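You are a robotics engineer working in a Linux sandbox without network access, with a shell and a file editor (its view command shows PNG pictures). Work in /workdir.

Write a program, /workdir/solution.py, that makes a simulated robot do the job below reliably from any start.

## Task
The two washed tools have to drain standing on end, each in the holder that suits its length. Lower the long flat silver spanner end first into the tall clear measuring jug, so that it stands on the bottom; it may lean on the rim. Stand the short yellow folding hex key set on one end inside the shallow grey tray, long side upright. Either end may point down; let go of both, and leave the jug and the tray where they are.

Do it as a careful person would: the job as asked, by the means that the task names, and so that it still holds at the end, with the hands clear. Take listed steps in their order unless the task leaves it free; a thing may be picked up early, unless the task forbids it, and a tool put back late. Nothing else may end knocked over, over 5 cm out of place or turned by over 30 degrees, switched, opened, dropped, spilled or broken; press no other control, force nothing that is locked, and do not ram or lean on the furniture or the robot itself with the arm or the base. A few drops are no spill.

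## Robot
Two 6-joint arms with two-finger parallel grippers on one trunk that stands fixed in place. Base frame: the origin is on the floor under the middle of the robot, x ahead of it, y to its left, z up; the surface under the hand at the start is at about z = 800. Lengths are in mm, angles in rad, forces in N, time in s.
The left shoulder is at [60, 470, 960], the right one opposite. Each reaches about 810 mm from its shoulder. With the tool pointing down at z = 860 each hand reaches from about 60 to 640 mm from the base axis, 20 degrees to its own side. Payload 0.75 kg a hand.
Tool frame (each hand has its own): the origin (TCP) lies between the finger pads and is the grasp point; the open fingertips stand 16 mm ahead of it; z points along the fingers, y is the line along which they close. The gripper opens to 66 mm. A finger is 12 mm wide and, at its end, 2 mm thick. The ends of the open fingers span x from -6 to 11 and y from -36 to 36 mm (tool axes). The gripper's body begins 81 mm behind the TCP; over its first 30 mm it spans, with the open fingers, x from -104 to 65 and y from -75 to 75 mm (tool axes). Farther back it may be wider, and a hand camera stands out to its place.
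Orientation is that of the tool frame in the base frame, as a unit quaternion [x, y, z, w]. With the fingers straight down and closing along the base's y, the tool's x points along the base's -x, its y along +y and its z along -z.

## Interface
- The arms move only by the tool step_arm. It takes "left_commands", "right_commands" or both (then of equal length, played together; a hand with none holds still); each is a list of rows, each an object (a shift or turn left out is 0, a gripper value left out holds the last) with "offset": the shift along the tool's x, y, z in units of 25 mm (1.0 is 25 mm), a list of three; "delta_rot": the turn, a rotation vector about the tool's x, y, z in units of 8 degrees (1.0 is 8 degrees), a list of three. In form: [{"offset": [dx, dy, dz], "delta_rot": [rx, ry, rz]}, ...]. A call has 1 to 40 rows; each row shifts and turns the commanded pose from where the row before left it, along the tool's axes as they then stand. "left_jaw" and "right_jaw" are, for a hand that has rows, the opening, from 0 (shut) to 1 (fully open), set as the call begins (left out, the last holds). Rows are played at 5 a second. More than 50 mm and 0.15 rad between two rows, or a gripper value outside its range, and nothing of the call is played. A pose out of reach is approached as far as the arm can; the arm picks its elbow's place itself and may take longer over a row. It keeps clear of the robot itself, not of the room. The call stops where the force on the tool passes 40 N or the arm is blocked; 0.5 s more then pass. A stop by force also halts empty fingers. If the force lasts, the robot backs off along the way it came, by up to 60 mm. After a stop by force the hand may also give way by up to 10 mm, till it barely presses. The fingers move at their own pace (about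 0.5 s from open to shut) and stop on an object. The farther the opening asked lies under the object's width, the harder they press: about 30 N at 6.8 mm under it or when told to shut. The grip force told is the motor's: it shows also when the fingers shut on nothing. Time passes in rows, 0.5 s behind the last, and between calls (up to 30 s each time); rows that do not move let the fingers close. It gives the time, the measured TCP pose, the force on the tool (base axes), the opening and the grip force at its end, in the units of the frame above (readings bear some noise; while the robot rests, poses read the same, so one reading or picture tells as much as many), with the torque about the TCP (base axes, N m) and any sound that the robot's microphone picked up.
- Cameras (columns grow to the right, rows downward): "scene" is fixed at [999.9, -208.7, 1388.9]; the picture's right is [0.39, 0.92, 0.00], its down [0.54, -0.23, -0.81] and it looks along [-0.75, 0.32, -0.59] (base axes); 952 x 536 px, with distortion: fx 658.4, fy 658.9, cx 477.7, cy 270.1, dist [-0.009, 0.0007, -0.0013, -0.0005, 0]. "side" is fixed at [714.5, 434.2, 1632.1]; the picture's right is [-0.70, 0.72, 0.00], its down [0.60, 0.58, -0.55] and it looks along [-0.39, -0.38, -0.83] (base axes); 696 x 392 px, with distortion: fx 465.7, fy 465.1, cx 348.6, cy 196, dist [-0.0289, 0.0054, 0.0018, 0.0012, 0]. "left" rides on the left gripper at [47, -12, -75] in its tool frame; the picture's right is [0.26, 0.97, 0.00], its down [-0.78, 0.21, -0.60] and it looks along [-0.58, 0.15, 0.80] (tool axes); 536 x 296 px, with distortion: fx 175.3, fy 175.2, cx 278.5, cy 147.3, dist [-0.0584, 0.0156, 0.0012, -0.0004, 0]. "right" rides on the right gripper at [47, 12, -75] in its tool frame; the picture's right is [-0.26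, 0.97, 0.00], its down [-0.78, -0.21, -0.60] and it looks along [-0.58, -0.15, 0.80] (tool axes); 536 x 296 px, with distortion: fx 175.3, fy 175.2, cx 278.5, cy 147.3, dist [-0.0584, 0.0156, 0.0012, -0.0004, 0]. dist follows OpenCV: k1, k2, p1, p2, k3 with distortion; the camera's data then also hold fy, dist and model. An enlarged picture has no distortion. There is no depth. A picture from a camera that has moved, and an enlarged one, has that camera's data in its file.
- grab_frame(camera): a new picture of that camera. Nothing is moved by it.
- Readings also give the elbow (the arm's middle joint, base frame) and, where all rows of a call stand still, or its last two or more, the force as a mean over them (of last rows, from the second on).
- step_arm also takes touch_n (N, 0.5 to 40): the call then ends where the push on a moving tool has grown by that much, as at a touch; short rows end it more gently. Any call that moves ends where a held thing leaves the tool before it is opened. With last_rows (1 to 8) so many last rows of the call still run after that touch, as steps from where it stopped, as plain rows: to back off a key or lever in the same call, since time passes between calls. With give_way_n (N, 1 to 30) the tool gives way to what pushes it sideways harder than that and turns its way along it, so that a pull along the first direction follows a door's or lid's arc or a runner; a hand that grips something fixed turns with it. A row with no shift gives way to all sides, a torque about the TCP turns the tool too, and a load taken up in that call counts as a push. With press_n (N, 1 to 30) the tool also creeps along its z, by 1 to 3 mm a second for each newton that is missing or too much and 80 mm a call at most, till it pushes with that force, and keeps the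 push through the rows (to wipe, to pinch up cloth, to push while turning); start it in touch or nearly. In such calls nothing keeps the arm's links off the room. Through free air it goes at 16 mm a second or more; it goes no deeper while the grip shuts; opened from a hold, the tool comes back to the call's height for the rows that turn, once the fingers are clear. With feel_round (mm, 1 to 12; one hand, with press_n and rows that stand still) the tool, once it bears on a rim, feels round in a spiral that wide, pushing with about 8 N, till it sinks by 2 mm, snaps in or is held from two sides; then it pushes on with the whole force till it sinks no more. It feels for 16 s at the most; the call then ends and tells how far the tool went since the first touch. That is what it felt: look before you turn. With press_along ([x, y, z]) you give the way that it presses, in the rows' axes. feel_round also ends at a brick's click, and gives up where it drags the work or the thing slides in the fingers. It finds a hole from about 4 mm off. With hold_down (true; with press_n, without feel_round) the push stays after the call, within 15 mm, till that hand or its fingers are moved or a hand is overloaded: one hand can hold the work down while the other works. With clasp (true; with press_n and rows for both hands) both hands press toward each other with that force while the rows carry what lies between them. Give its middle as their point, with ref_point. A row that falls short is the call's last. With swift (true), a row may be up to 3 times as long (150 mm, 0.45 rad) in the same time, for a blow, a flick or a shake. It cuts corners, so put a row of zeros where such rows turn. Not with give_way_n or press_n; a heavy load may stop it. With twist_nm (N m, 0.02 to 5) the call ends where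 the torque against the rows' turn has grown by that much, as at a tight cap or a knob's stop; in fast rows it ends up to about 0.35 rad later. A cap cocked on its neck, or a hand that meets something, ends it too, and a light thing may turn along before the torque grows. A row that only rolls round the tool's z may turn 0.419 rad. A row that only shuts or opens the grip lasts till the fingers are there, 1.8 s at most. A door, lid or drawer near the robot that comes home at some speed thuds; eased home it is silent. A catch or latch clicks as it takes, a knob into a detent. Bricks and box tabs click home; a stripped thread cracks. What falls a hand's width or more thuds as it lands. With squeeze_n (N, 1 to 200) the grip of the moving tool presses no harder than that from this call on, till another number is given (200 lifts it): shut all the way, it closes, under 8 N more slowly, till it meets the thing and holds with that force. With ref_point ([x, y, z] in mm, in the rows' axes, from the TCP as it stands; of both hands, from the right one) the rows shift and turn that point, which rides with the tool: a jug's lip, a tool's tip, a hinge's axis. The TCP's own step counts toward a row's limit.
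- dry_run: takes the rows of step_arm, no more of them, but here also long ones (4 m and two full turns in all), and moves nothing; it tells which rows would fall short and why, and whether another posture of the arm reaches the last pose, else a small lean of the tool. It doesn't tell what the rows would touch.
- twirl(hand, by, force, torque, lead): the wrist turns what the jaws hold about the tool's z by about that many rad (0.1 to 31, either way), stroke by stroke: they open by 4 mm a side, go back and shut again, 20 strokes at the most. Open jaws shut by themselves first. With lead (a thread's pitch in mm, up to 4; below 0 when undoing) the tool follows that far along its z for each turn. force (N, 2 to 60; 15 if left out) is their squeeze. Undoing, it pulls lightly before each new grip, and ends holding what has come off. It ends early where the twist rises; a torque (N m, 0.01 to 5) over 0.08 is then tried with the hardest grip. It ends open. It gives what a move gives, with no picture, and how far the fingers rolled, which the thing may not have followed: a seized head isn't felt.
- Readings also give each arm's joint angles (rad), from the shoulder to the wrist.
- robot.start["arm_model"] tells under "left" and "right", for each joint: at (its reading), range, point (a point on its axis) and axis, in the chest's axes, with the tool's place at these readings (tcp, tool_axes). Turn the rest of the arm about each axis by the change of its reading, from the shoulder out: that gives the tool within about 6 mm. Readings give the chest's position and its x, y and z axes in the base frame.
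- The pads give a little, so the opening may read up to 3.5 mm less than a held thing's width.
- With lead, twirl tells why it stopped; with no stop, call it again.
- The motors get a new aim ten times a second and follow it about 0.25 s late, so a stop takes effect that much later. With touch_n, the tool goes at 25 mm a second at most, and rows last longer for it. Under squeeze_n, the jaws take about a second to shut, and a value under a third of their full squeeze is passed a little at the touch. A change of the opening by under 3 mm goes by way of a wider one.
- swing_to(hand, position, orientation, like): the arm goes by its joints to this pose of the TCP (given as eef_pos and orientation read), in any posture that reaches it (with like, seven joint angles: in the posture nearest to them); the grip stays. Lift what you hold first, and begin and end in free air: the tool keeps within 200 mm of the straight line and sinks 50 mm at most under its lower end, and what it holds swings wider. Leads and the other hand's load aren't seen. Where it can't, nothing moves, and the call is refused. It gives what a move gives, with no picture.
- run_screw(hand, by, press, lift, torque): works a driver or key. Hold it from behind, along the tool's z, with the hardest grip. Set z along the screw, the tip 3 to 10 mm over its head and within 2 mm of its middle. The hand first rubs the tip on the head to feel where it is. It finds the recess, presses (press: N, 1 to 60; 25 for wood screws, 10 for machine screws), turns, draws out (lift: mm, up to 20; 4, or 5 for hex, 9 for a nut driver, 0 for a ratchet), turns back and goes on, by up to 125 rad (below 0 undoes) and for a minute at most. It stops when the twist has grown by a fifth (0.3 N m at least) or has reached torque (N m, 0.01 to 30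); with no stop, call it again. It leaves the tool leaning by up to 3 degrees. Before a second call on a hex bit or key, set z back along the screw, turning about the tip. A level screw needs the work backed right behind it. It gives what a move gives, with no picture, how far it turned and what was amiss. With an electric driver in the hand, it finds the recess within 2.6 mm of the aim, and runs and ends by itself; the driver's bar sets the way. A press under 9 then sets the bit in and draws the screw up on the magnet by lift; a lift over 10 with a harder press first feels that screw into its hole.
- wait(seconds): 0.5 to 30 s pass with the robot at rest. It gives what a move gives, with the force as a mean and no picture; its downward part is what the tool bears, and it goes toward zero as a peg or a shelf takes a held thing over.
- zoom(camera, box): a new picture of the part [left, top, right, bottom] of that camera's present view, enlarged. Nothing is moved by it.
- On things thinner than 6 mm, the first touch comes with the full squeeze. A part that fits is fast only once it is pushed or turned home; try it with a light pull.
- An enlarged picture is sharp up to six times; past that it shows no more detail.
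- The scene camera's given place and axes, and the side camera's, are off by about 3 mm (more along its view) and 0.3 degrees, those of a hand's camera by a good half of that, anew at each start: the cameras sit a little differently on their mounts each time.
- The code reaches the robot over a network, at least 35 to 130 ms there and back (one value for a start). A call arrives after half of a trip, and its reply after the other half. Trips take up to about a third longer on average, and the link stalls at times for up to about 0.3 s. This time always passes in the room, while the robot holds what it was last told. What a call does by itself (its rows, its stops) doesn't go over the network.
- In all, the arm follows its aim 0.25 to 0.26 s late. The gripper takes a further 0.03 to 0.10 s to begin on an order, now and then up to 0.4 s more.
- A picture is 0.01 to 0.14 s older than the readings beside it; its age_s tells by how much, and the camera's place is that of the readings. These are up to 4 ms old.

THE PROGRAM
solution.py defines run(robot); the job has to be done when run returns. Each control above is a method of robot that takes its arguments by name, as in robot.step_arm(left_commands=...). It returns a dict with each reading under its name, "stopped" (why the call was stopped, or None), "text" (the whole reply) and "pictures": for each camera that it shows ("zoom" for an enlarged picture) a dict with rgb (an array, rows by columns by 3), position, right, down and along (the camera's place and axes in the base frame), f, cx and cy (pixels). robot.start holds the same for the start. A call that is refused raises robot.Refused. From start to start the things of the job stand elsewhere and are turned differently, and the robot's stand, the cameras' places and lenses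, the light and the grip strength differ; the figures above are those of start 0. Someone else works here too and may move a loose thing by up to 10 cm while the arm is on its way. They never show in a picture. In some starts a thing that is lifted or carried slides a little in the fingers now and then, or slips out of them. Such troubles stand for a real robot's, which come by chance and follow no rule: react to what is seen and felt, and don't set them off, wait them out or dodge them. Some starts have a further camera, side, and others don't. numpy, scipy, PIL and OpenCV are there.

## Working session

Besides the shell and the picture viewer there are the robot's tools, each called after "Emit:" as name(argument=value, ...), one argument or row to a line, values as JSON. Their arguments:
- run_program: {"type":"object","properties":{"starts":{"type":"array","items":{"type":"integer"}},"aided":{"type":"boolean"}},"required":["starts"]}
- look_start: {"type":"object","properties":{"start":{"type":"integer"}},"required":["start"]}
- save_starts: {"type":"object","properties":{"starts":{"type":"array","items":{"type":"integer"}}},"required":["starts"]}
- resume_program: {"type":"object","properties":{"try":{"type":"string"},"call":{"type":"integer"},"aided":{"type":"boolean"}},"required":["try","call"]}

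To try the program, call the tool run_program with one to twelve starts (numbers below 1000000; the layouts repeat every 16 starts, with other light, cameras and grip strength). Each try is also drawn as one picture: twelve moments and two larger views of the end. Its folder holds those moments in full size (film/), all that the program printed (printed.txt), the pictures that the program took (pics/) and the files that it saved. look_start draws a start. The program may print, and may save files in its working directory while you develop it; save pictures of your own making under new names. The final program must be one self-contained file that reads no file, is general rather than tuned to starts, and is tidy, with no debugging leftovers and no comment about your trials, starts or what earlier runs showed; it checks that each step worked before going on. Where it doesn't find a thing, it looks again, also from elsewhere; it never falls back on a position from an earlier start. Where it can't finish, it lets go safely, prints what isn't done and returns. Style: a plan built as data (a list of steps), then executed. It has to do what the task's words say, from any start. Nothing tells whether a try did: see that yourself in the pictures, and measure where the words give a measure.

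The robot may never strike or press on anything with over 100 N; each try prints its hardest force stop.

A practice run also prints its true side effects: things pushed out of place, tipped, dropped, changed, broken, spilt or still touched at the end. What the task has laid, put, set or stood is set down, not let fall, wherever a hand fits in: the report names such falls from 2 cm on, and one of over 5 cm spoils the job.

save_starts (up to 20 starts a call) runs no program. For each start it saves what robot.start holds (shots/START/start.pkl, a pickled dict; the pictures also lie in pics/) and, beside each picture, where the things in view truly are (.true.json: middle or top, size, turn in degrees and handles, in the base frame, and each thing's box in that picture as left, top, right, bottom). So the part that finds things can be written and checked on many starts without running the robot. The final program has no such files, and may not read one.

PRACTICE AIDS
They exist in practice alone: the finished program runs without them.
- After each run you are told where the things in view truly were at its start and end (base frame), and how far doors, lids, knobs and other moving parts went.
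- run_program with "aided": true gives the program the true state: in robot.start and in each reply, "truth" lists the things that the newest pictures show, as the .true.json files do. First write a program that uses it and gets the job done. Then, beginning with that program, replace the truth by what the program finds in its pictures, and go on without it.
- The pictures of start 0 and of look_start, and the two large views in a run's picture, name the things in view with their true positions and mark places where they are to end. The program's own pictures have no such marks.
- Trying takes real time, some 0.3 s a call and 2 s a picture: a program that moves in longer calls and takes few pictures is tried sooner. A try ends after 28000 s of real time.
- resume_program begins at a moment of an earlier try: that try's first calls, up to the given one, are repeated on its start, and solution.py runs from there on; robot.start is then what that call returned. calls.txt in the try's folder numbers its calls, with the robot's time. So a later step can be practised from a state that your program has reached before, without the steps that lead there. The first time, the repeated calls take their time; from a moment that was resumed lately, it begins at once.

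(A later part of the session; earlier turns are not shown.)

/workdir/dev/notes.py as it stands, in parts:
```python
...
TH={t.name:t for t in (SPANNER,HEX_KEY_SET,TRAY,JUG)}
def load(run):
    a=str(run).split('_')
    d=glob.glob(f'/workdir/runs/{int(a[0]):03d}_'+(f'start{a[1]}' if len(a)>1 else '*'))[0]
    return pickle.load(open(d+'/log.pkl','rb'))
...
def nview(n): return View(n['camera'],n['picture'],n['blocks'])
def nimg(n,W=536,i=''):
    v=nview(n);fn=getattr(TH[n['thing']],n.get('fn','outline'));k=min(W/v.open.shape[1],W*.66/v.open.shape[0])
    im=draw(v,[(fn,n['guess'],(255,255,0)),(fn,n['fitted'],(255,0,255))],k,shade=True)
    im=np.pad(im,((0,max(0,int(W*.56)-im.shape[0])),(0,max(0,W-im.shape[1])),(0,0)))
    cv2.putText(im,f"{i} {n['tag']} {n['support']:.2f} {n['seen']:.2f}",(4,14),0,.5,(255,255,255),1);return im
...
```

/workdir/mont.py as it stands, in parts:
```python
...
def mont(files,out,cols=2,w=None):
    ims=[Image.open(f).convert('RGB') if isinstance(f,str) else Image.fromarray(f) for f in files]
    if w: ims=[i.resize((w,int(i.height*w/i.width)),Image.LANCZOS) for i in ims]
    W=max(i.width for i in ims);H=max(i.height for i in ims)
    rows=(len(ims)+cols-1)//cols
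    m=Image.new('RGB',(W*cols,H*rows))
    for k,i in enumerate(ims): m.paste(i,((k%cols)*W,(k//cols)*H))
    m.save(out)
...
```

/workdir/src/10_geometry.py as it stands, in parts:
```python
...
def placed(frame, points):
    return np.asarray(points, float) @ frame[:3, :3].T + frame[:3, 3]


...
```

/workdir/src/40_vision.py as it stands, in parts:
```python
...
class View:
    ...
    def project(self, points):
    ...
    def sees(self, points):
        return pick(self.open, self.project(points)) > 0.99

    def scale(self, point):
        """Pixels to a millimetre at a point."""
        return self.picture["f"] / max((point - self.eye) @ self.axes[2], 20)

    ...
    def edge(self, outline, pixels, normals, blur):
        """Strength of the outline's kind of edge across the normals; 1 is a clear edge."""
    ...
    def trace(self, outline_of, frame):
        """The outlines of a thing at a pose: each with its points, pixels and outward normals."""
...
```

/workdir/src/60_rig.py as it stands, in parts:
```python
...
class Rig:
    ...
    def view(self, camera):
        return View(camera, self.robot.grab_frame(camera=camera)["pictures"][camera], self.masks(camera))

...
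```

Emit:
run_program(
  starts=[19,25,26,27,28,30,31,18],
  aided=true,
)

```text
start 19: the program ran to its end; ended at 132 s after 76 calls; force stops 0; side effects: none; picture: runs/015_start19/film.png
truly, at the start (base frame, mm): spanner middle [349.0, -171.0, 805.0], turned 3.0 degrees; jug top [396.0, -32.0, 804.0], turned -178.0 degrees; hex key set middle [494.0, 260.0, 814.0], turned 0.0 degrees; clip tray top [492.0, 136.0, 804.0], turned -93.0 degrees; measuring jug middle [381.0, -33.0, 872.0], turned -178.0 degrees; hose clips tray middle [492.0, 136.0, 822.0], turned -93.0 degrees; loose bypass pump outlet elbow middle [553.0, 321.0, 851.0], turned to 0.0 degrees (shut 0.0, open -90.0); test front clamp lever middle [595.0, 50.0, 851.0], turned to 42.0 degrees (shut 0.0, open 42.0); test front clamp arm middle [637.0, 50.0, 845.0], turned to 80.0 degrees (shut 0.0, open 80.0); loose bypass pump inlet elbow middle [677.0, 321.0, 851.0], turned to 0.0 degrees (shut 0.0, open -90.0); bypass pump middle [615.0, 405.0, 847.0], turned -90.0 degrees
truly, at the end (base frame, mm): spanner middle [405.0, -14.0, 899.0], turned -126.0 degrees; jug top [396.0, -33.0, 804.0], turned -178.0 degrees; hex key set middle [495.0, 145.0, 856.0], turned -81.0 degrees; clip tray top [492.0, 136.0, 804.0], turned -93.0 degrees
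truly, parts that move: loose bypass pump outlet elbow turns from 0 (shut) to -90 (open) degrees: 0 at the start, 0 to 0 on the way, 0 at the end; test front clamp lever turns from 0 (shut) to 42 (open) degrees: 42 at the start, 42 to 42 on the way, 42 at the end; test front clamp arm turns from 0 (shut) to 80 (open) degrees: 80 at the start, 80 to 80 on the way, 80 at the end; loose bypass pump inlet elbow turns from 0 (shut) to -90 (open) degrees: 0 at the start, 0 to 0 on the way, 0 at the end; loose switch pump outlet elbow turns from 0 (shut) to -90 (open) degrees: 0 at the start, 0 to 0 on the way, 0 at the end; loose switch pump inlet elbow turns from 0 (shut) to -90 (open) degrees: 0 at the start, 0 to 0 on the way, 0 at the end; test rear clamp arm turns from 0 (shut) to 80 (open) degrees: 80 at the start, 80 to 80 on the way, 80 at the end; test rear clamp lever turns from 0 (shut) to 42 (open) degrees: 42 at the start, 42 to 42 on the way, 42 at the end
Done: stand the spanner in the jug.
Done: stand the hex key set in the tray.

start 25: the program ran to its end; ended at 165 s after 104 calls; force stops 0; side effects: none; picture: runs/015_start25/film.png
truly, at the start (base frame, mm): spanner middle [376.0, -183.0, 805.0], turned 60.0 degrees; jug top [316.0, 9.0, 804.0], turned 2.0 degrees; hex key set middle [287.0, 370.0, 814.0], turned 73.0 degrees; clip tray top [494.0, 228.0, 804.0], turned 87.0 degrees; measuring jug middle [331.0, 9.0, 872.0], turned 2.0 degrees; loose bypass pump outlet elbow middle [503.0, 371.0, 851.0], turned to 0.0 degrees (shut 0.0, open -90.0); test front clamp lever middle [545.0, 100.0, 851.0], turned to 42.0 degrees (shut 0.0, open 42.0); hose clips tray middle [494.0, 228.0, 822.0], turned 87.0 degrees; test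 front clamp arm middle [587.0, 100.0, 845.0], turned to 80.0 degrees (shut 0.0, open 80.0); bypass pump middle [565.0, 455.0, 847.0], turned -90.0 degrees; pressure switch pump middle [564.0, -291.0, 847.0], turned -90.0 degrees; loose bypass pump inlet elbow middle [627.0, 371.0, 851.0], turned to 0.0 degrees (shut 0.0, open -90.0); loose switch pump outlet elbow middle [503.0, -364.0, 851.0], turned to 0.0 degrees (shut 0.0, open -90.0); black pump lead middle [642.0, -197.0, 806.0]; red pump lead middle [639.0, -203.0, 806.0]; long brass hose barb middle [496.0, -393.0, 851.0], turned 90.0 degrees
truly, at the end (base frame, mm): spanner middle [313.0, 28.0, 899.0], turned -80.0 degrees; jug top [316.0, 8.0, 804.0], turned 2.0 degrees; hex key set middle [494.0, 222.0, 856.0], turned 89.0 degrees; clip tray top [494.0, 228.0, 804.0], turned 87.0 degrees; loose bypass pump outlet elbow middle [503.0, 371.0, 851.0], turned to 0.0 degrees (shut 0.0, open -90.0); bypass pump middle [565.0, 455.0, 847.0], turned -90.0 degrees; red pump lead middle [327.0, 721.0, 806.0]; black pump lead middle [333.0, 725.0, 806.0]; bay five pump connector middle [440.0, 699.0, 807.0], turned -13.0 degrees; loose bypass pump inlet elbow middle [627.0, 371.0, 851.0], turned to 0.0 degrees (shut 0.0, open -90.0); measuring jug middle [331.0, 8.0, 872.0], turned 2.0 degrees; hose clips tray middle [494.0, 228.0, 822.0], turned 87.0 degrees; red pump lead middle [639.0, 532.0, 806.0]; black pump lead middle [642.0, 538.0, 806.0]; bay five front clamp lever middle [260.0, 861.0, 857.0], turned to -0.0 degrees (shut 0.0, open 42.0)
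truly, parts that move: loose bypass pump outlet elbow turns from 0 (shut) to -90 (open) degrees: 0 at the start, 0 to 0 on the way, 0 at the end; test front clamp lever turns from 0 (shut) to 42 (open) degrees: 42 at the start, 42 to 42 on the way, 42 at the end; test front clamp arm turns from 0 (shut) to 80 (open) degrees: 80 at the start, 80 to 80 on the way, 80 at the end; loose bypass pump inlet elbow turns from 0 (shut) to -90 (open) degrees: 0 at the start, 0 to 0 on the way, 0 at the end; loose switch pump outlet elbow turns from 0 (shut) to -90 (open) degrees: 0 at the start, 0 to 0 on the way, 0 at the end; loose switch pump inlet elbow turns from 0 (shut) to -90 (open) degrees: 0 at the start, 0 to 0 on the way, 0 at the end; test rear clamp arm turns from 0 (shut) to 80 (open) degrees: 80 at the start, 80 to 80 on the way, 80 at the end; test rear clamp lever turns from 0 (shut) to 42 (open) degrees: 42 at the start, 42 to 42 on the way, 42 at the end
call 13 spanner, straddle tool: the spanner seems to have been moved
call 66 hex key set, straddle tool: the hand's camera does not show the hex key set
Done: stand the spanner in the jug.
Done: stand the hex key set in the tray.

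start 26: the program ran to its end; ended at 262 s after 127 calls; force stops 0; side effects: none; picture: runs/015_start26/film.png
truly, at the start (base frame, mm): spanner middle [392.0, -195.0, 805.0], turned -10.0 degrees; jug top [561.0, -51.0, 804.0], turned 77.0 degrees; hex key set middle [464.0, 355.0, 814.0], turned 6.0 degrees; clip tray top [589.0, 161.0, 804.0], turned 126.0 degrees; measuring jug middle [564.0, -37.0, 872.0], turned 77.0 degrees; loose bypass pump outlet elbow middle [603.0, 321.0, 851.0], turned to 0.0 degrees (shut 0.0, open -90.0); hose clips tray middle [589.0, 161.0, 822.0], turned 126.0 degrees; test front clamp lever middle [645.0, 50.0, 851.0], turned to 42.0 degrees (shut 0.0, open 42.0); bypass pump middle [665.0, 405.0, 847.0], turned -90.0 degrees; test front clamp arm middle [687.0, 50.0, 845.0], turned to 80.0 degrees (shut 0.0, open 80.0); loose bypass pump inlet elbow middle [727.0, 321.0, 851.0], turned to 0.0 degrees (shut 0.0, open -90.0); pressure switch pump middle [664.0, -341.0, 847.0], turned -90.0 degrees; loose switch pump outlet elbow middle [603.0, -414.0, 851.0], turned to 0.0 degrees (shut 0.0, open -90.0)
truly, at the end (base frame, mm): spanner middle [392.0, -195.0, 805.0], turned -10.0 degrees; jug top [561.0, -51.0, 804.0], turned 77.0 degrees; hex key set middle [594.0, 157.0, 856.0], turned 159.0 degrees; clip tray top [589.0, 161.0, 804.0], turned 126.0 degrees
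truly, parts that move: loose bypass pump outlet elbow turns from 0 (shut) to -90 (open) degrees: 0 at the start, 0 to 0 on the way, 0 at the end; test front clamp lever turns from 0 (shut) to 42 (open) degrees: 42 at the start, 42 to 42 on the way, 42 at the end; test front clamp arm turns from 0 (shut) to 80 (open) degrees: 80 at the start, 80 to 80 on the way, 80 at the end; loose bypass pump inlet elbow turns from 0 (shut) to -90 (open) degrees: 0 at the start, 0 to 0 on the way, 0 at the end; loose switch pump outlet elbow turns from 0 (shut) to -90 (open) degrees: 0 at the start, 0 to 0 on the way, 0 at the end; test rear clamp arm turns from 0 (shut) to 80 (open) degrees: 80 at the start, 80 to 80 on the way, 80 at the end; test rear clamp lever turns from 0 (shut) to 42 (open) degrees: 42 at the start, 42 to 42 on the way, 42 at the end
call 10 spanner, reach for tool: the hand's camera does not show the spanner
call 21 spanner, reach for tool: the hand's camera does not show the spanner
call 32 spanner, reach for tool: the hand's camera does not show the spanner
call 43 spanner, reach for tool: the hand's camera does not show the spanner
call 54 spanner, reach for tool: the hand's camera does not show the spanner
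call 65 spanner, reach for tool: the hand's camera does not show the spanner
call 76 spanner, reach for tool: the hand's camera does not show the spanner
call 87 spanner, reach for tool: the hand's camera does not show the spanner
NOT done: stand the spanner in the jug.
Done: stand the hex key set in the tray.

start 27: the program ran to its end; ended at 141 s after 96 calls; force stops 0; side effects: none; picture: runs/015_start27/film.png
truly, at the start (base frame, mm): spanner middle [513.0, -274.0, 805.0], turned 74.0 degrees; jug top [451.0, -27.0, 804.0], turned 4.0 degrees; hex key set middle [543.0, 246.0, 814.0], turned 44.0 degrees; clip tray top [374.0, 147.0, 804.0], turned -112.0 degrees; measuring jug middle [466.0, -26.0, 872.0], turned 4.0 degrees; hose clips tray middle [374.0, 147.0, 822.0], turned -112.0 degrees; test front clamp lever middle [645.0, 0.0, 851.0], turned to 42.0 degrees (shut 0.0, open 42.0); loose bypass pump outlet elbow middle [603.0, 271.0, 851.0], turned to 0.0 degrees (shut 0.0, open -90.0); test front clamp arm middle [687.0, 0.0, 845.0], turned to 80.0 degrees (shut 0.0, open 80.0); bypass pump middle [665.0, 355.0, 847.0], turned -90.0 degrees
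truly, at the end (base frame, mm): spanner middle [460.0, -10.0, 899.0], turned -114.0 degrees; jug top [450.0, -28.0, 804.0], turned 4.0 degrees; hex key set middle [378.0, 143.0, 856.0], turned 32.0 degrees; clip tray top [374.0, 147.0, 804.0], turned -112.0 degrees; hose clips tray middle [374.0, 147.0, 822.0], turned -112.0 degrees
truly, parts that move: test front clamp lever turns from 0 (shut) to 42 (open) degrees: 42 at the start, 42 to 42 on the way, 42 at the end; loose bypass pump outlet elbow turns from 0 (shut) to -90 (open) degrees: 0 at the start, 0 to 0 on the way, 0 at the end; test front clamp arm turns from 0 (shut) to 80 (open) degrees: 80 at the start, 80 to 80 on the way, 80 at the end; loose switch pump outlet elbow turns from 0 (shut) to -90 (open) degrees: 0 at the start, 0 to 0 on the way, 0 at the end; loose switch pump inlet elbow turns from 0 (shut) to -90 (open) degrees: 0 at the start, 0 to 0 on the way, 0 at the end; test rear clamp arm turns from 0 (shut) to 80 (open) degrees: 80 at the start, 80 to 80 on the way, 80 at the end; loose bypass pump inlet elbow turns from 0 (shut) to -90 (open) degrees: 0 at the start, 0 to 0 on the way, 0 at the end; test rear clamp lever turns from 0 (shut) to 42 (open) degrees: 42 at the start, 42 to 42 on the way, 42 at the end
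call 69 hex key set, lower into holder: the hex key set does not stand well on the bottom of the tray
Done: stand the spanner in the jug.
Done: stand the hex key set in the tray.

start 28: the program ran to its end; ended at 149 s after 84 calls; force stops 0; side effects: none; picture: runs/015_start28/film.png
truly, at the start (base frame, mm): spanner middle [440.0, -234.0, 805.0], turned -5.0 degrees; jug top [419.0, -55.0, 804.0], turned -16.0 degrees; hex key set middle [418.0, 375.0, 814.0], turned 113.0 degrees; clip tray top [485.0, 139.0, 804.0], turned -34.0 degrees; measuring jug middle [433.0, -59.0, 872.0], turned -16.0 degrees; test front clamp lever middle [545.0, 0.0, 851.0], turned to 42.0 degrees (shut 0.0, open 42.0); test front clamp arm middle [587.0, 0.0, 845.0], turned to 80.0 degrees (shut 0.0, open 80.0); hose clips tray middle [485.0, 139.0, 822.0], turned -34.0 degrees; loose bypass pump outlet elbow middle [503.0, 271.0, 851.0], turned to 0.0 degrees (shut 0.0, open -90.0); bypass pump middle [565.0, 355.0, 847.0], turned -90.0 degrees; loose bypass pump inlet elbow middle [627.0, 271.0, 851.0], turned to 0.0 degrees (shut 0.0, open -90.0); pressure switch pump middle [564.0, -391.0, 847.0], turned -90.0 degrees; test rear clamp arm middle [733.0, 0.0, 845.0], turned to 80.0 degrees (shut 0.0, open 80.0); black pump lead middle [642.0, -297.0, 806.0]; red pump lead middle [639.0, -303.0, 806.0]
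truly, at the end (base frame, mm): spanner middle [423.0, -36.0, 899.0], turned -97.0 degrees; jug top [419.0, -56.0, 804.0], turned -16.0 degrees; hex key set middle [488.0, 139.0, 856.0], turned -46.0 degrees; clip tray top [485.0, 139.0, 804.0], turned -34.0 degrees
truly, parts that move: test front clamp lever turns from 0 (shut) to 42 (open) degrees: 42 at the start, 42 to 42 on the way, 42 at the end; test front clamp arm turns from 0 (shut) to 80 (open) degrees: 80 at the start, 80 to 80 on the way, 80 at the end; loose bypass pump outlet elbow turns from 0 (shut) to -90 (open) degrees: 0 at the start, 0 to 0 on the way, 0 at the end; loose bypass pump inlet elbow turns from 0 (shut) to -90 (open) degrees: 0 at the start, 0 to 0 on the way, 0 at the end; test rear clamp arm turns from 0 (shut) to 80 (open) degrees: 80 at the start, 80 to 80 on the way, 80 at the end; loose switch pump outlet elbow turns from 0 (shut) to -90 (open) degrees: 0 at the start, 0 to 0 on the way, 0 at the end; loose switch pump inlet elbow turns from 0 (shut) to -90 (open) degrees: 0 at the start, 0 to 0 on the way, 0 at the end; test rear clamp lever turns from 0 (shut) to 42 (open) degrees: 42 at the start, 42 to 42 on the way, 42 at the end
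call 46 hex key set, reach for tool: the hand's camera does not show the hex key set
Done: stand the spanner in the jug.
Done: stand the hex key set in the tray.

start 30: the program ran to its end; ended at 115 s after 73 calls; force stops 0; side effects: none; picture: runs/015_start30/film.png
truly, at the start (base frame, mm): spanner middle [318.0, -200.0, 805.0], turned -126.0 degrees; jug top [519.0, -45.0, 804.0], turned 13.0 degrees; hex key set middle [492.0, 299.0, 814.0], turned 179.0 degrees; clip tray top [381.0, 144.0, 804.0], turned 96.0 degrees; measuring jug middle [533.0, -42.0, 872.0], turned 13.0 degrees; hose clips tray middle [381.0, 144.0, 822.0], turned 96.0 degrees; test front clamp lever middle [595.0, 50.0, 851.0], turned to 42.0 degrees (shut 0.0, open 42.0); loose bypass pump outlet elbow middle [553.0, 321.0, 851.0], turned to 0.0 degrees (shut 0.0, open -90.0); test front clamp arm middle [637.0, 50.0, 845.0], turned to 80.0 degrees (shut 0.0, open 80.0); pressure switch pump middle [614.0, -341.0, 847.0], turned -90.0 degrees; bypass pump middle [615.0, 405.0, 847.0], turned -90.0 degrees; loose bypass pump inlet elbow middle [677.0, 321.0, 851.0], turned to 0.0 degrees (shut 0.0, open -90.0); loose switch pump outlet elbow middle [553.0, -414.0, 851.0], turned to 0.0 degrees (shut 0.0, open -90.0); black pump lead middle [692.0, -247.0, 806.0]; red pump lead middle [689.0, -253.0, 806.0]
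truly, at the end (base frame, mm): spanner middle [517.0, -24.0, 900.0], turned 76.0 degrees; jug top [519.0, -47.0, 804.0], turned 13.0 degrees; hex key set middle [382.0, 140.0, 856.0], turned -78.0 degrees; clip tray top [381.0, 144.0, 804.0], turned 96.0 degrees; hose clips tray middle [381.0, 144.0, 822.0], turned 96.0 degrees
truly, parts that move: test front clamp lever turns from 0 (shut) to 42 (open) degrees: 42 at the start, 42 to 42 on the way, 42 at the end; loose bypass pump outlet elbow turns from 0 (shut) to -90 (open) degrees: 0 at the start, 0 to 0 on the way, -0 at the end; test front clamp arm turns from 0 (shut) to 80 (open) degrees: 80 at the start, 80 to 80 on the way, 80 at the end; loose bypass pump inlet elbow turns from 0 (shut) to -90 (open) degrees: 0 at the start, 0 to 0 on the way, 0 at the end; loose switch pump outlet elbow turns from 0 (shut) to -90 (open) degrees: 0 at the start, 0 to 0 on the way, 0 at the end; loose switch pump inlet elbow turns from 0 (shut) to -90 (open) degrees: 0 at the start, 0 to 0 on the way, 0 at the end; test rear clamp arm turns from 0 (shut) to 80 (open) degrees: 80 at the start, 80 to 80 on the way, 80 at the end; test rear clamp lever turns from 0 (shut) to 42 (open) degrees: 42 at the start, 42 to 42 on the way, 42 at the end
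Done: stand the spanner in the jug.
Done: stand the hex key set in the tray.

start 31: the program ran to its end; ended at 310 s after 187 calls; force stops 0; side effects: none; picture: runs/015_start31/film.png
truly, at the start (base frame, mm): spanner middle [300.0, -171.0, 805.0], turned 90.0 degrees; jug top [484.0, 7.0, 804.0], turned 169.0 degrees; hex key set middle [280.0, 283.0, 814.0], turned -107.0 degrees; clip tray top [441.0, 159.0, 804.0], turned 87.0 degrees; measuring jug middle [470.0, 10.0, 872.0], turned 169.0 degrees; hose clips tray middle [441.0, 159.0, 822.0], turned 87.0 degrees; loose bypass pump outlet elbow middle [553.0, 321.0, 851.0], turned to 0.0 degrees (shut 0.0, open -90.0); test front clamp lever middle [595.0, 50.0, 851.0], turned to 42.0 degrees (shut 0.0, open 42.0); bypass pump middle [615.0, 405.0, 847.0], turned -90.0 degrees; test front clamp arm middle [637.0, 50.0, 845.0], turned to 80.0 degrees (shut 0.0, open 80.0); loose bypass pump inlet elbow middle [677.0, 321.0, 851.0], turned to 0.0 degrees (shut 0.0, open -90.0); pressure switch pump middle [614.0, -341.0, 847.0], turned -90.0 degrees; loose bypass pump connector middle [723.0, 358.0, 807.0], turned -86.0 degrees; loose switch pump outlet elbow middle [553.0, -414.0, 851.0], turned to 0.0 degrees (shut 0.0, open -90.0); black pump lead middle [692.0, -247.0, 806.0]; red pump lead middle [689.0, -253.0, 806.0]
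truly, at the end (base frame, mm): spanner middle [360.0, -183.0, 805.0], turned 94.0 degrees; jug top [484.0, 7.0, 804.0], turned 169.0 degrees; hex key set middle [443.0, 156.0, 856.0], turned 108.0 degrees; clip tray top [441.0, 159.0, 804.0], turned 87.0 degrees
truly, parts that move: loose bypass pump outlet elbow turns from 0 (shut) to -90 (open) degrees: 0 at the start, 0 to 0 on the way, 0 at the end; test front clamp lever turns from 0 (shut) to 42 (open) degrees: 42 at the start, 42 to 42 on the way, 42 at the end; test front clamp arm turns from 0 (shut) to 80 (open) degrees: 80 at the start, 80 to 80 on the way, 80 at the end; loose bypass pump inlet elbow turns from 0 (shut) to -90 (open) degrees: 0 at the start, 0 to 0 on the way, 0 at the end; loose switch pump outlet elbow turns from 0 (shut) to -90 (open) degrees: 0 at the start, 0 to 0 on the way, 0 at the end; loose switch pump inlet elbow turns from 0 (shut) to -90 (open) degrees: 0 at the start, 0 to 0 on the way, 0 at the end; bay five front clamp lever turns from 0 (shut) to 42 (open) degrees: -0 at the start, -0 to -0 on the way, -0 at the end; bay five front clamp arm turns from 0 (shut) to 80 (open) degrees: 0 at the start, 0 to 0 on the way, 0 at the end
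call 10 spanner, reach for tool: the spanner seems to have been moved
call 28 spanner, straddle tool: the hand's camera does not show the spanner
call 46 spanner, straddle tool: the hand's camera does not show the spanner
call 64 spanner, straddle tool: the hand's camera does not show the spanner
call 82 spanner, straddle tool: the hand's camera does not show the spanner
call 100 spanner, straddle tool: the hand's camera does not show the spanner
call 118 spanner, straddle tool: the hand's camera does not show the spanner
call 136 spanner, straddle tool: the hand's camera does not show the spanner
call 147 hex key set, reach for tool: the hand's camera does not show the hex key set
NOT done: stand the spanner in the jug.
Done: stand the hex key set in the tray.

start 18: the program ran to its end; ended at 143 s after 84 calls; force stops 0; side effects: none; picture: runs/015_start18/film.png
truly, at the start (base frame, mm): spanner middle [362.0, -323.0, 805.0], turned -140.0 degrees; jug top [362.0, -59.0, 804.0], turned -19.0 degrees; hex key set middle [303.0, 308.0, 814.0], turned 84.0 degrees; clip tray top [307.0, 165.0, 804.0], turned -102.0 degrees; measuring jug middle [376.0, -64.0, 872.0], turned -19.0 degrees; hose clips tray middle [307.0, 165.0, 822.0], turned -102.0 degrees; test front clamp lever middle [545.0, 0.0, 851.0], turned to 42.0 degrees (shut 0.0, open 42.0); loose bypass pump outlet elbow middle [503.0, 271.0, 851.0], turned to 0.0 degrees (shut 0.0, open -90.0); test front clamp arm middle [587.0, 0.0, 845.0], turned to 80.0 degrees (shut 0.0, open 80.0); pressure switch pump middle [564.0, -391.0, 847.0], turned -90.0 degrees; bypass pump middle [565.0, 355.0, 847.0], turned -90.0 degrees; loose switch pump outlet elbow middle [503.0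, -464.0, 851.0], turned to 0.0 degrees (shut 0.0, open -90.0); black pump lead middle [642.0, -297.0, 806.0]; red pump lead middle [639.0, -303.0, 806.0]; loose bypass pump inlet elbow middle [627.0, 271.0, 851.0], turned to 0.0 degrees (shut 0.0, open -90.0); long brass hose barb middle [496.0, -493.0, 851.0], turned 90.0 degrees
truly, at the end (base frame, mm): spanner middle [362.0, -40.0, 900.0], turned 77.0 degrees; jug top [361.0, -62.0, 804.0], turned -19.0 degrees; hex key set middle [313.0, 164.0, 856.0], turned -4.0 degrees; clip tray top [307.0, 165.0, 804.0], turned -102.0 degrees; hose clips tray middle [307.0, 165.0, 822.0], turned -102.0 degrees; measuring jug middle [375.0, -66.0, 872.0], turned -19.0 degrees
truly, parts that move: test front clamp lever turns from 0 (shut) to 42 (open) degrees: 42 at the start, 42 to 42 on the way, 42 at the end; loose bypass pump outlet elbow turns from 0 (shut) to -90 (open) degrees: 0 at the start, 0 to 0 on the way, 0 at the end; test front clamp arm turns from 0 (shut) to 80 (open) degrees: 80 at the start, 80 to 80 on the way, 80 at the end; loose switch pump outlet elbow turns from 0 (shut) to -90 (open) degrees: 0 at the start, 0 to 0 on the way, 0 at the end; loose bypass pump inlet elbow turns from 0 (shut) to -90 (open) degrees: 0 at the start, 0 to 0 on the way, 0 at the end; loose switch pump inlet elbow turns from 0 (shut) to -90 (open) degrees: 0 at the start, 0 to 0 on the way, 0 at the end; test rear clamp arm turns from 0 (shut) to 80 (open) degrees: 80 at the start, 80 to 80 on the way, 80 at the end; test rear clamp lever turns from 0 (shut) to 42 (open) degrees: 42 at the start, 42 to 42 on the way, 42 at the end
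call 10 spanner, reach for tool: the spanner seems to have been moved
Done: stand the spanner in the jug.
Done: stand the hex key set in the tray.
```

```bash
cd /workdir/dev; python3 ev.py 15_26 1 22; echo; python3 ev.py 15_31 1 30; python3 - <<'E'
from notes import *
ims=[]
for run in ('15_26','15_31','15_25','15_28','15_18'):
    L=load(run)
    ends=[t['last'] for t in L['trace'] if 'setback' in t]
    seen=0
    for i,n in enumerate(L['notes']):
        if n['call'] in ends and n['camera'] in('left','right'):
            if run in('15_26',) and seen>=1: continue
            if run=='15_31' and seen>=2 and n['thing']=='spanner': continue
            seen+=1;ims.append(nimg(n,640,f'{run} #{i}'))
mont(ims,'/workdir/pics/a.png',3)
E
```

```text
== spa:survey  None 
1 t4 r 17r [  60 -216 1088] F[ 1 14  6] g66.0 
2 t8 l 17r [  60  218 1089] F[  0 -11   5] g66.0 
   5 #0 sc span 0.72/1.00 d[-3  0  0] r0
   6 #1 sc jug 0.81/1.00 d[1 1 0] r2
   7 #2 sc hex  0.96/1.00 d[ 2 -2  0] r0
   8 #3 sc tray 0.77/1.00 d[ 1 -1  0] r0
== spa:choose_hold [2.4] right 
== spa:reach_for_tool  right the hand's camera does not show the spanner
9 t25 r 21r [ 468 -207  866] F[-25 -11  -1] g66.0 
   10 #4 ri span 0.56/1.00 d[ 4 -2  4] r2
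== spa:put_back  right 
== spa:back_off  right 
12 t28 r 1r [ 468 -207  866] F[-26 -12  -1] g36.0 
13 t31 r 9r [ 494 -213  947] F[-33 -14  -7] g36.0 
14 t33 r 1r [ 494 -214  947] F[6 3 2] g66.0 
== spa:survey  right 
15 t38 r 23r [  60 -217 1085] F[ 1 14  9] g66.0 
   18 #5 sc span 0.72/1.00 d[-3  0  0] r0
   19 #6 sc jug 0.82/1.00 d[1 1 0] r2
== spa:choose_hold [2.4] right 
== spa:reach_for_tool  right the hand's camera does not show the spanner
20 t50 r 21r [ 467 -210  865] F[-25 -11  -1] g66.0 
   21 #7 ri span 0.56/1.00 d[ 5 -1  4] r1

== spa:survey  None 
1 t4 r 17r [  60 -215 1090] F[ 1 12  6] g65.9 
2 t8 l 17r [  60  216 1089] F[  1 -12   4] g65.9 
   5 #0 sc span 1.00/1.00 d[1 1 0] r0
   6 #1 sc jug 0.78/1.00 d[-2  3  0] r8
   7 #2 sc hex  0.86/1.00 d[0 0 0] r0
   8 #3 sc tray 0.87/1.00 d[1 0 0] r0
== spa:choose_hold [3.0] right 
== spa:reach_for_tool  right the spanner seems to have been moved
9 t25 r 32r [296 -85 868] F[ -9 -16   0] g65.9 
   9 true span[ 360 -183  805   94    1]
   10 #4 ri span 0.86/0.55 d[ 62 -11   3] r6
== spa:put_back  right 
== spa:back_off  right 
12 t28 r 1r [297 -84 868] F[-5 -8  1] g36.0 
13 t30 r 9r [299 -62 951] F[-10 -23  -4] g36.0 
14 t32 r 1r [299 -62 951] F[4 9 3] g65.9 
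== spa:survey  right 
15 t39 r 33r [  60 -217 1087] F[ 1 12  7] g65.9 
   18 #5 sc span 1.00/1.00 d[1 0 0] r0
   19 #6 sc jug 0.77/1.00 d[-3  3  0] r8
== spa:choose_hold [3.1] right 
== spa:reach_for_tool  right 
20 t50 r 19r [ 363 -262  871] F[2 1 5] g65.9 
   21 #7 ri span 0.82/1.00 d[-2 -5  1] r2
== spa:straddle_tool  right the hand's camera does not show the spanner
22 t52 r 3r [ 358 -229  838] F[-10  -7   3] g65.9 
23 t52 r 1r [ 359 -228  838] F[-6 -4  4] g46.1 
   24 #8 ri span 0.71/0.84 d[ 1  0 -1] r0
25 t54 r 3r [ 362 -221  821] F[-7 -6  5] g46.1 
26 t55 r 5r press [ 363 -220  819] F[-7 -7 14] g46.6 
27 t57 r 5r press [ 363 -220  819] F[-8 -8 11] g46.5 
   28 #9 ri span 0.56/0.81 d[ 1  1 -1] r0
== spa:put_back  right 
== spa:back_off  right 
30 t60 r 1r [ 362 -220  819] F[-8 -6 11] g36.4 
```

View /workdir/pics/a.png

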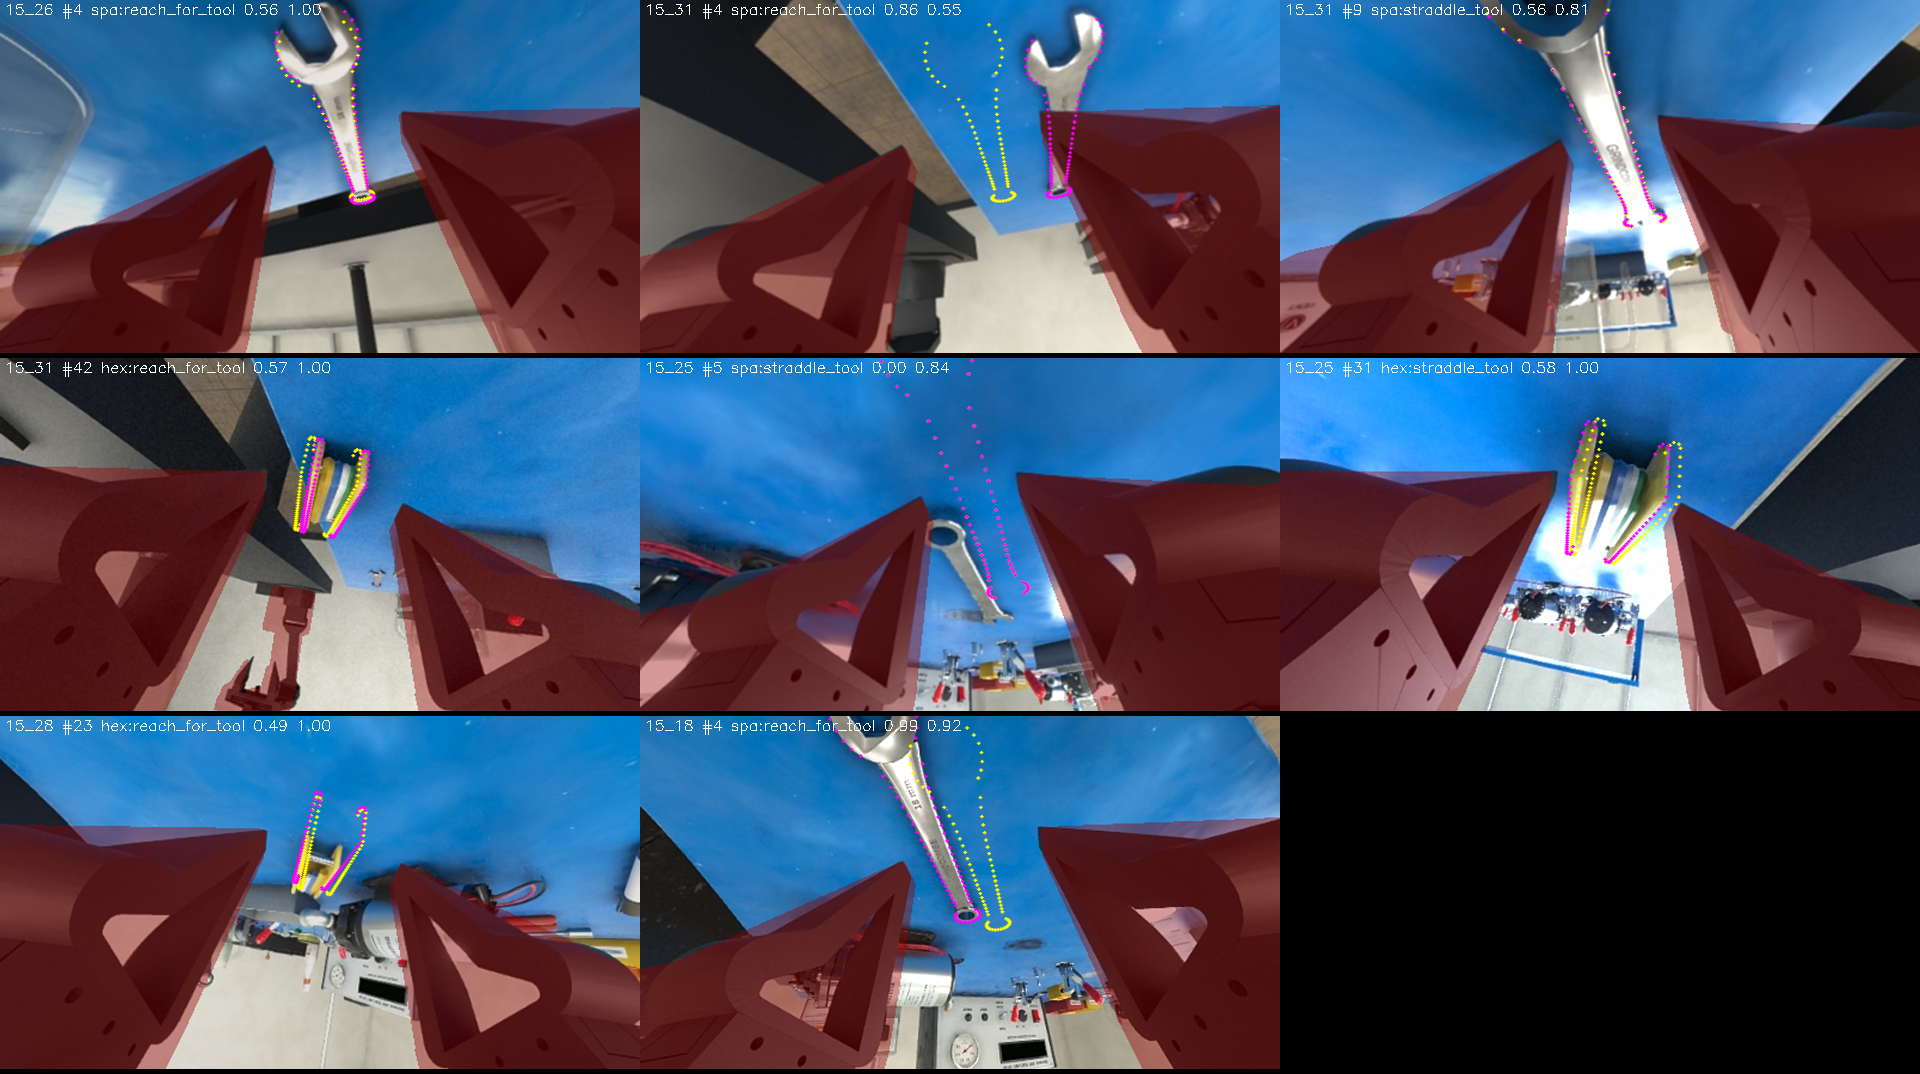

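```bash
cd /workdir/dev; cat > t20.py <<'E'
from notes import *
import collections
def rate_w(view,fn,frame,p):
    S,W=[],[]
    reach = np.linspace(-1, 1, 5)[:, None, None] * max(1.0, 0.7 * view.scale(frame[:3, 3]))
    for o,points,pixels,normals in view.trace(fn,frame):
        s=view.edge(o,pixels+reach*normals,normals,1.0).max(axis=0)
        w=np.linalg.norm(view.project(placed(frame,o.points+o.tangents))-pixels,axis=1)**p
        k=view.sees(points);S.append(np.clip(s,0,1)[k]);W.append(w[k])
    S,W=np.concatenate(S),np.concatenate(W)
    return (S*W).sum()/max(W.sum(),1e-9)
G=collections.defaultdict(list)
for d in sorted(glob.glob('/workdir/runs/01[3-9]_*')):
    run=d.split('/')[-1].replace('start','');L=load(run);last=None
    for i,n in enumerate(L['notes']):
        v=nview(n);fn=getattr(TH[n['thing']],n['fn'])
        r=[rate_w(v,fn,n['fitted'],p) for p in(0,.5,1)]
        key=(n['thing'][:4],n['fn'][7:],'fixed' if v.fixed else 'hand',n['tag'].split(':')[1] if v.fixed and n['fn']!='outline' else '')
        G[key].append((run,i,n['tag'],n['seen'],*r))
pickle.dump(G,open('/tmp/G.pkl','wb'))
for k,g in G.items():
    a=np.array([x[3:] for x in g]);print(k,len(g))
    for j in(1,2,3): print('   ',np.percentile(a[a[:,0]>.2,j],[0,2,5,10,25,50,90]))
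    if k[2]=='hand' and k[0] in('span','hex '):
        for x in sorted(g,key=lambda x:min(x[4:]))[:14]: print('       ',x[0],x[1],x[2],np.array(x[3:]))
E
python3 t20.py
```

```text
('span', '', 'fixed', '') 131
    [0.25 0.26 0.28 0.29 0.3  0.33 0.96]
    [0.24 0.25 0.28 0.29 0.3  0.34 0.96]
    [0.23 0.24 0.28 0.29 0.3  0.34 0.96]
('jug', '', 'fixed', '') 91
    [0.16 0.24 0.44 0.63 0.69 0.73 0.79]
    [0.16 0.24 0.44 0.63 0.68 0.71 0.79]
    [0.17 0.24 0.44 0.62 0.67 0.7  0.79]
('hex ', '', 'fixed', '') 60
    [0.55 0.59 0.77 0.8  0.87 0.96 0.99]
    [0.55 0.59 0.77 0.79 0.86 0.97 0.99]
    [0.55 0.59 0.75 0.79 0.86 0.97 0.99]
('tray', '', 'fixed', '') 78
    [0.69 0.7  0.71 0.74 0.82 0.89 0.98]
    [0.68 0.7  0.71 0.74 0.81 0.89 0.97]
    [0.67 0.7  0.72 0.74 0.81 0.88 0.97]
('span', '', 'hand', '') 198
    [0.   0.21 0.22 0.24 0.31 0.36 0.95]
    [0.   0.22 0.22 0.25 0.32 0.35 0.96]
    [0.   0.22 0.22 0.25 0.31 0.35 0.96]
        015_25 5 spa:straddle_tool [0.84 0.   0.   0.  ]
        014_8 5 spa:straddle_tool [0.89 0.03 0.04 0.04]
        013_5 132 spa:survey [1.   0.21 0.21 0.21]
        013_5 135 spa:survey [1.   0.21 0.21 0.21]
        013_5 39 spa:survey [1.   0.21 0.22 0.22]
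        013_5 42 spa:survey [1.   0.22 0.22 0.22]
        014_7 66 spa:survey [1.   0.22 0.22 0.22]
        013_5 163 spa:survey [1.   0.22 0.22 0.22]
        013_5 166 spa:survey [1.   0.22 0.22 0.22]
        013_5 69 spa:survey [1.   0.22 0.22 0.22]
        013_5 72 spa:survey [1.   0.22 0.22 0.22]
        013_5 136 spa:survey [1.   0.23 0.24 0.24]
        013_5 105 spa:survey [1.   0.23 0.24 0.25]
        013_5 43 spa:survey [1.   0.23 0.24 0.25]
('span', '_aloft', 'hand', '') 99
    [0.46 0.47 0.49 0.78 0.85 0.9  0.97]
    [0.49 0.53 0.54 0.82 0.87 0.92 0.98]
    [0.5  0.57 0.59 0.81 0.89 0.94 0.99]
        014_7 29 spa:check_standing [1.   0.46 0.49 0.53]
        014_7 77 spa:check_standing [1.   0.47 0.53 0.58]
        014_7 101 spa:check_standing [1.   0.47 0.53 0.59]
        014_7 53 spa:check_standing [1.   0.47 0.52 0.57]
        014_7 51 spa:check_standing [1.   0.48 0.54 0.59]
        014_7 27 spa:check_standing [1.   0.49 0.56 0.62]
        014_7 75 spa:check_standing [1.   0.5  0.57 0.64]
        014_7 99 spa:check_standing [1.   0.54 0.53 0.5 ]
        013_7 36 spa:hover_over_holder [0.7  0.83 0.8  0.76]
        013_7 8 spa:carry_to_holder [0.62 0.77 0.82 0.87]
        013_5 16 spa:hover_over_holder [0.64 0.77 0.84 0.91]
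        013_7 34 spa:carry_to_holder [0.77 0.78 0.87 0.93]
        014_8 14 spa:hover_over_holder [0.55 0.79 0.81 0.8 ]
        014_8 12 spa:carry_to_holder [0.54 0.8  0.85 0.89]
('jug', '', 'hand', '') 79
    [0.14 0.31 0.37 0.46 0.54 0.61 0.77]
    [0.15 0.32 0.4  0.49 0.57 0.66 0.78]
    [0.15 0.33 0.43 0.5  0.59 0.71 0.79]
('hex ', '', 'hand', '') 152
    [0.2  0.58 0.62 0.66 0.72 0.82 0.93]
    [0.26 0.61 0.64 0.67 0.73 0.83 0.94]
    [0.32 0.62 0.63 0.69 0.75 0.84 0.93]
        014_5 23 hex:reach_for_tool [0.67 0.2  0.26 0.32]
        015_28 23 hex:reach_for_tool [1.   0.49 0.4  0.33]
        015_31 42 hex:reach_for_tool [1.   0.57 0.61 0.64]
        015_25 31 hex:straddle_tool [1.   0.58 0.66 0.72]
        014_5 42 hex:carry_to_holder [0.83 0.6  0.61 0.62]
        015_25 37 hex:lift_tool [0.9  0.6  0.68 0.75]
        013_5 211 hex:lower_into_holder [0.74 0.62 0.61 0.61]
        014_5 39 hex:lower_into_holder [0.83 0.61 0.65 0.69]
        013_5 203 hex:hover_over_holder [0.7  0.63 0.62 0.62]
        013_5 209 hex:lower_into_holder [0.74 0.64 0.63 0.62]
        015_31 48 hex:lift_tool [0.85 0.62 0.66 0.7 ]
        014_5 30 hex:carry_to_holder [0.81 0.63 0.63 0.64]
        013_5 207 hex:lower_into_holder [0.75 0.68 0.65 0.63]
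        015_31 58 hex:lower_into_holder [0.84 0.63 0.67 0.72]
('tray', '', 'hand', '') 81
    [0.45 0.47 0.66 0.78 0.93 1.   1.  ]
    [0.49 0.53 0.7  0.8  0.94 1.   1.  ]
    [0.53 0.59 0.75 0.82 0.94 0.99 1.  ]
('span', '_aloft', 'fixed', 'check_standing') 22
    [0.49 0.5  0.5  0.51 0.6  0.78 0.95]
    [0.48 0.48 0.49 0.5  0.6  0.77 0.95]
    [0.44 0.46 0.48 0.5  0.61 0.75 0.95]
```

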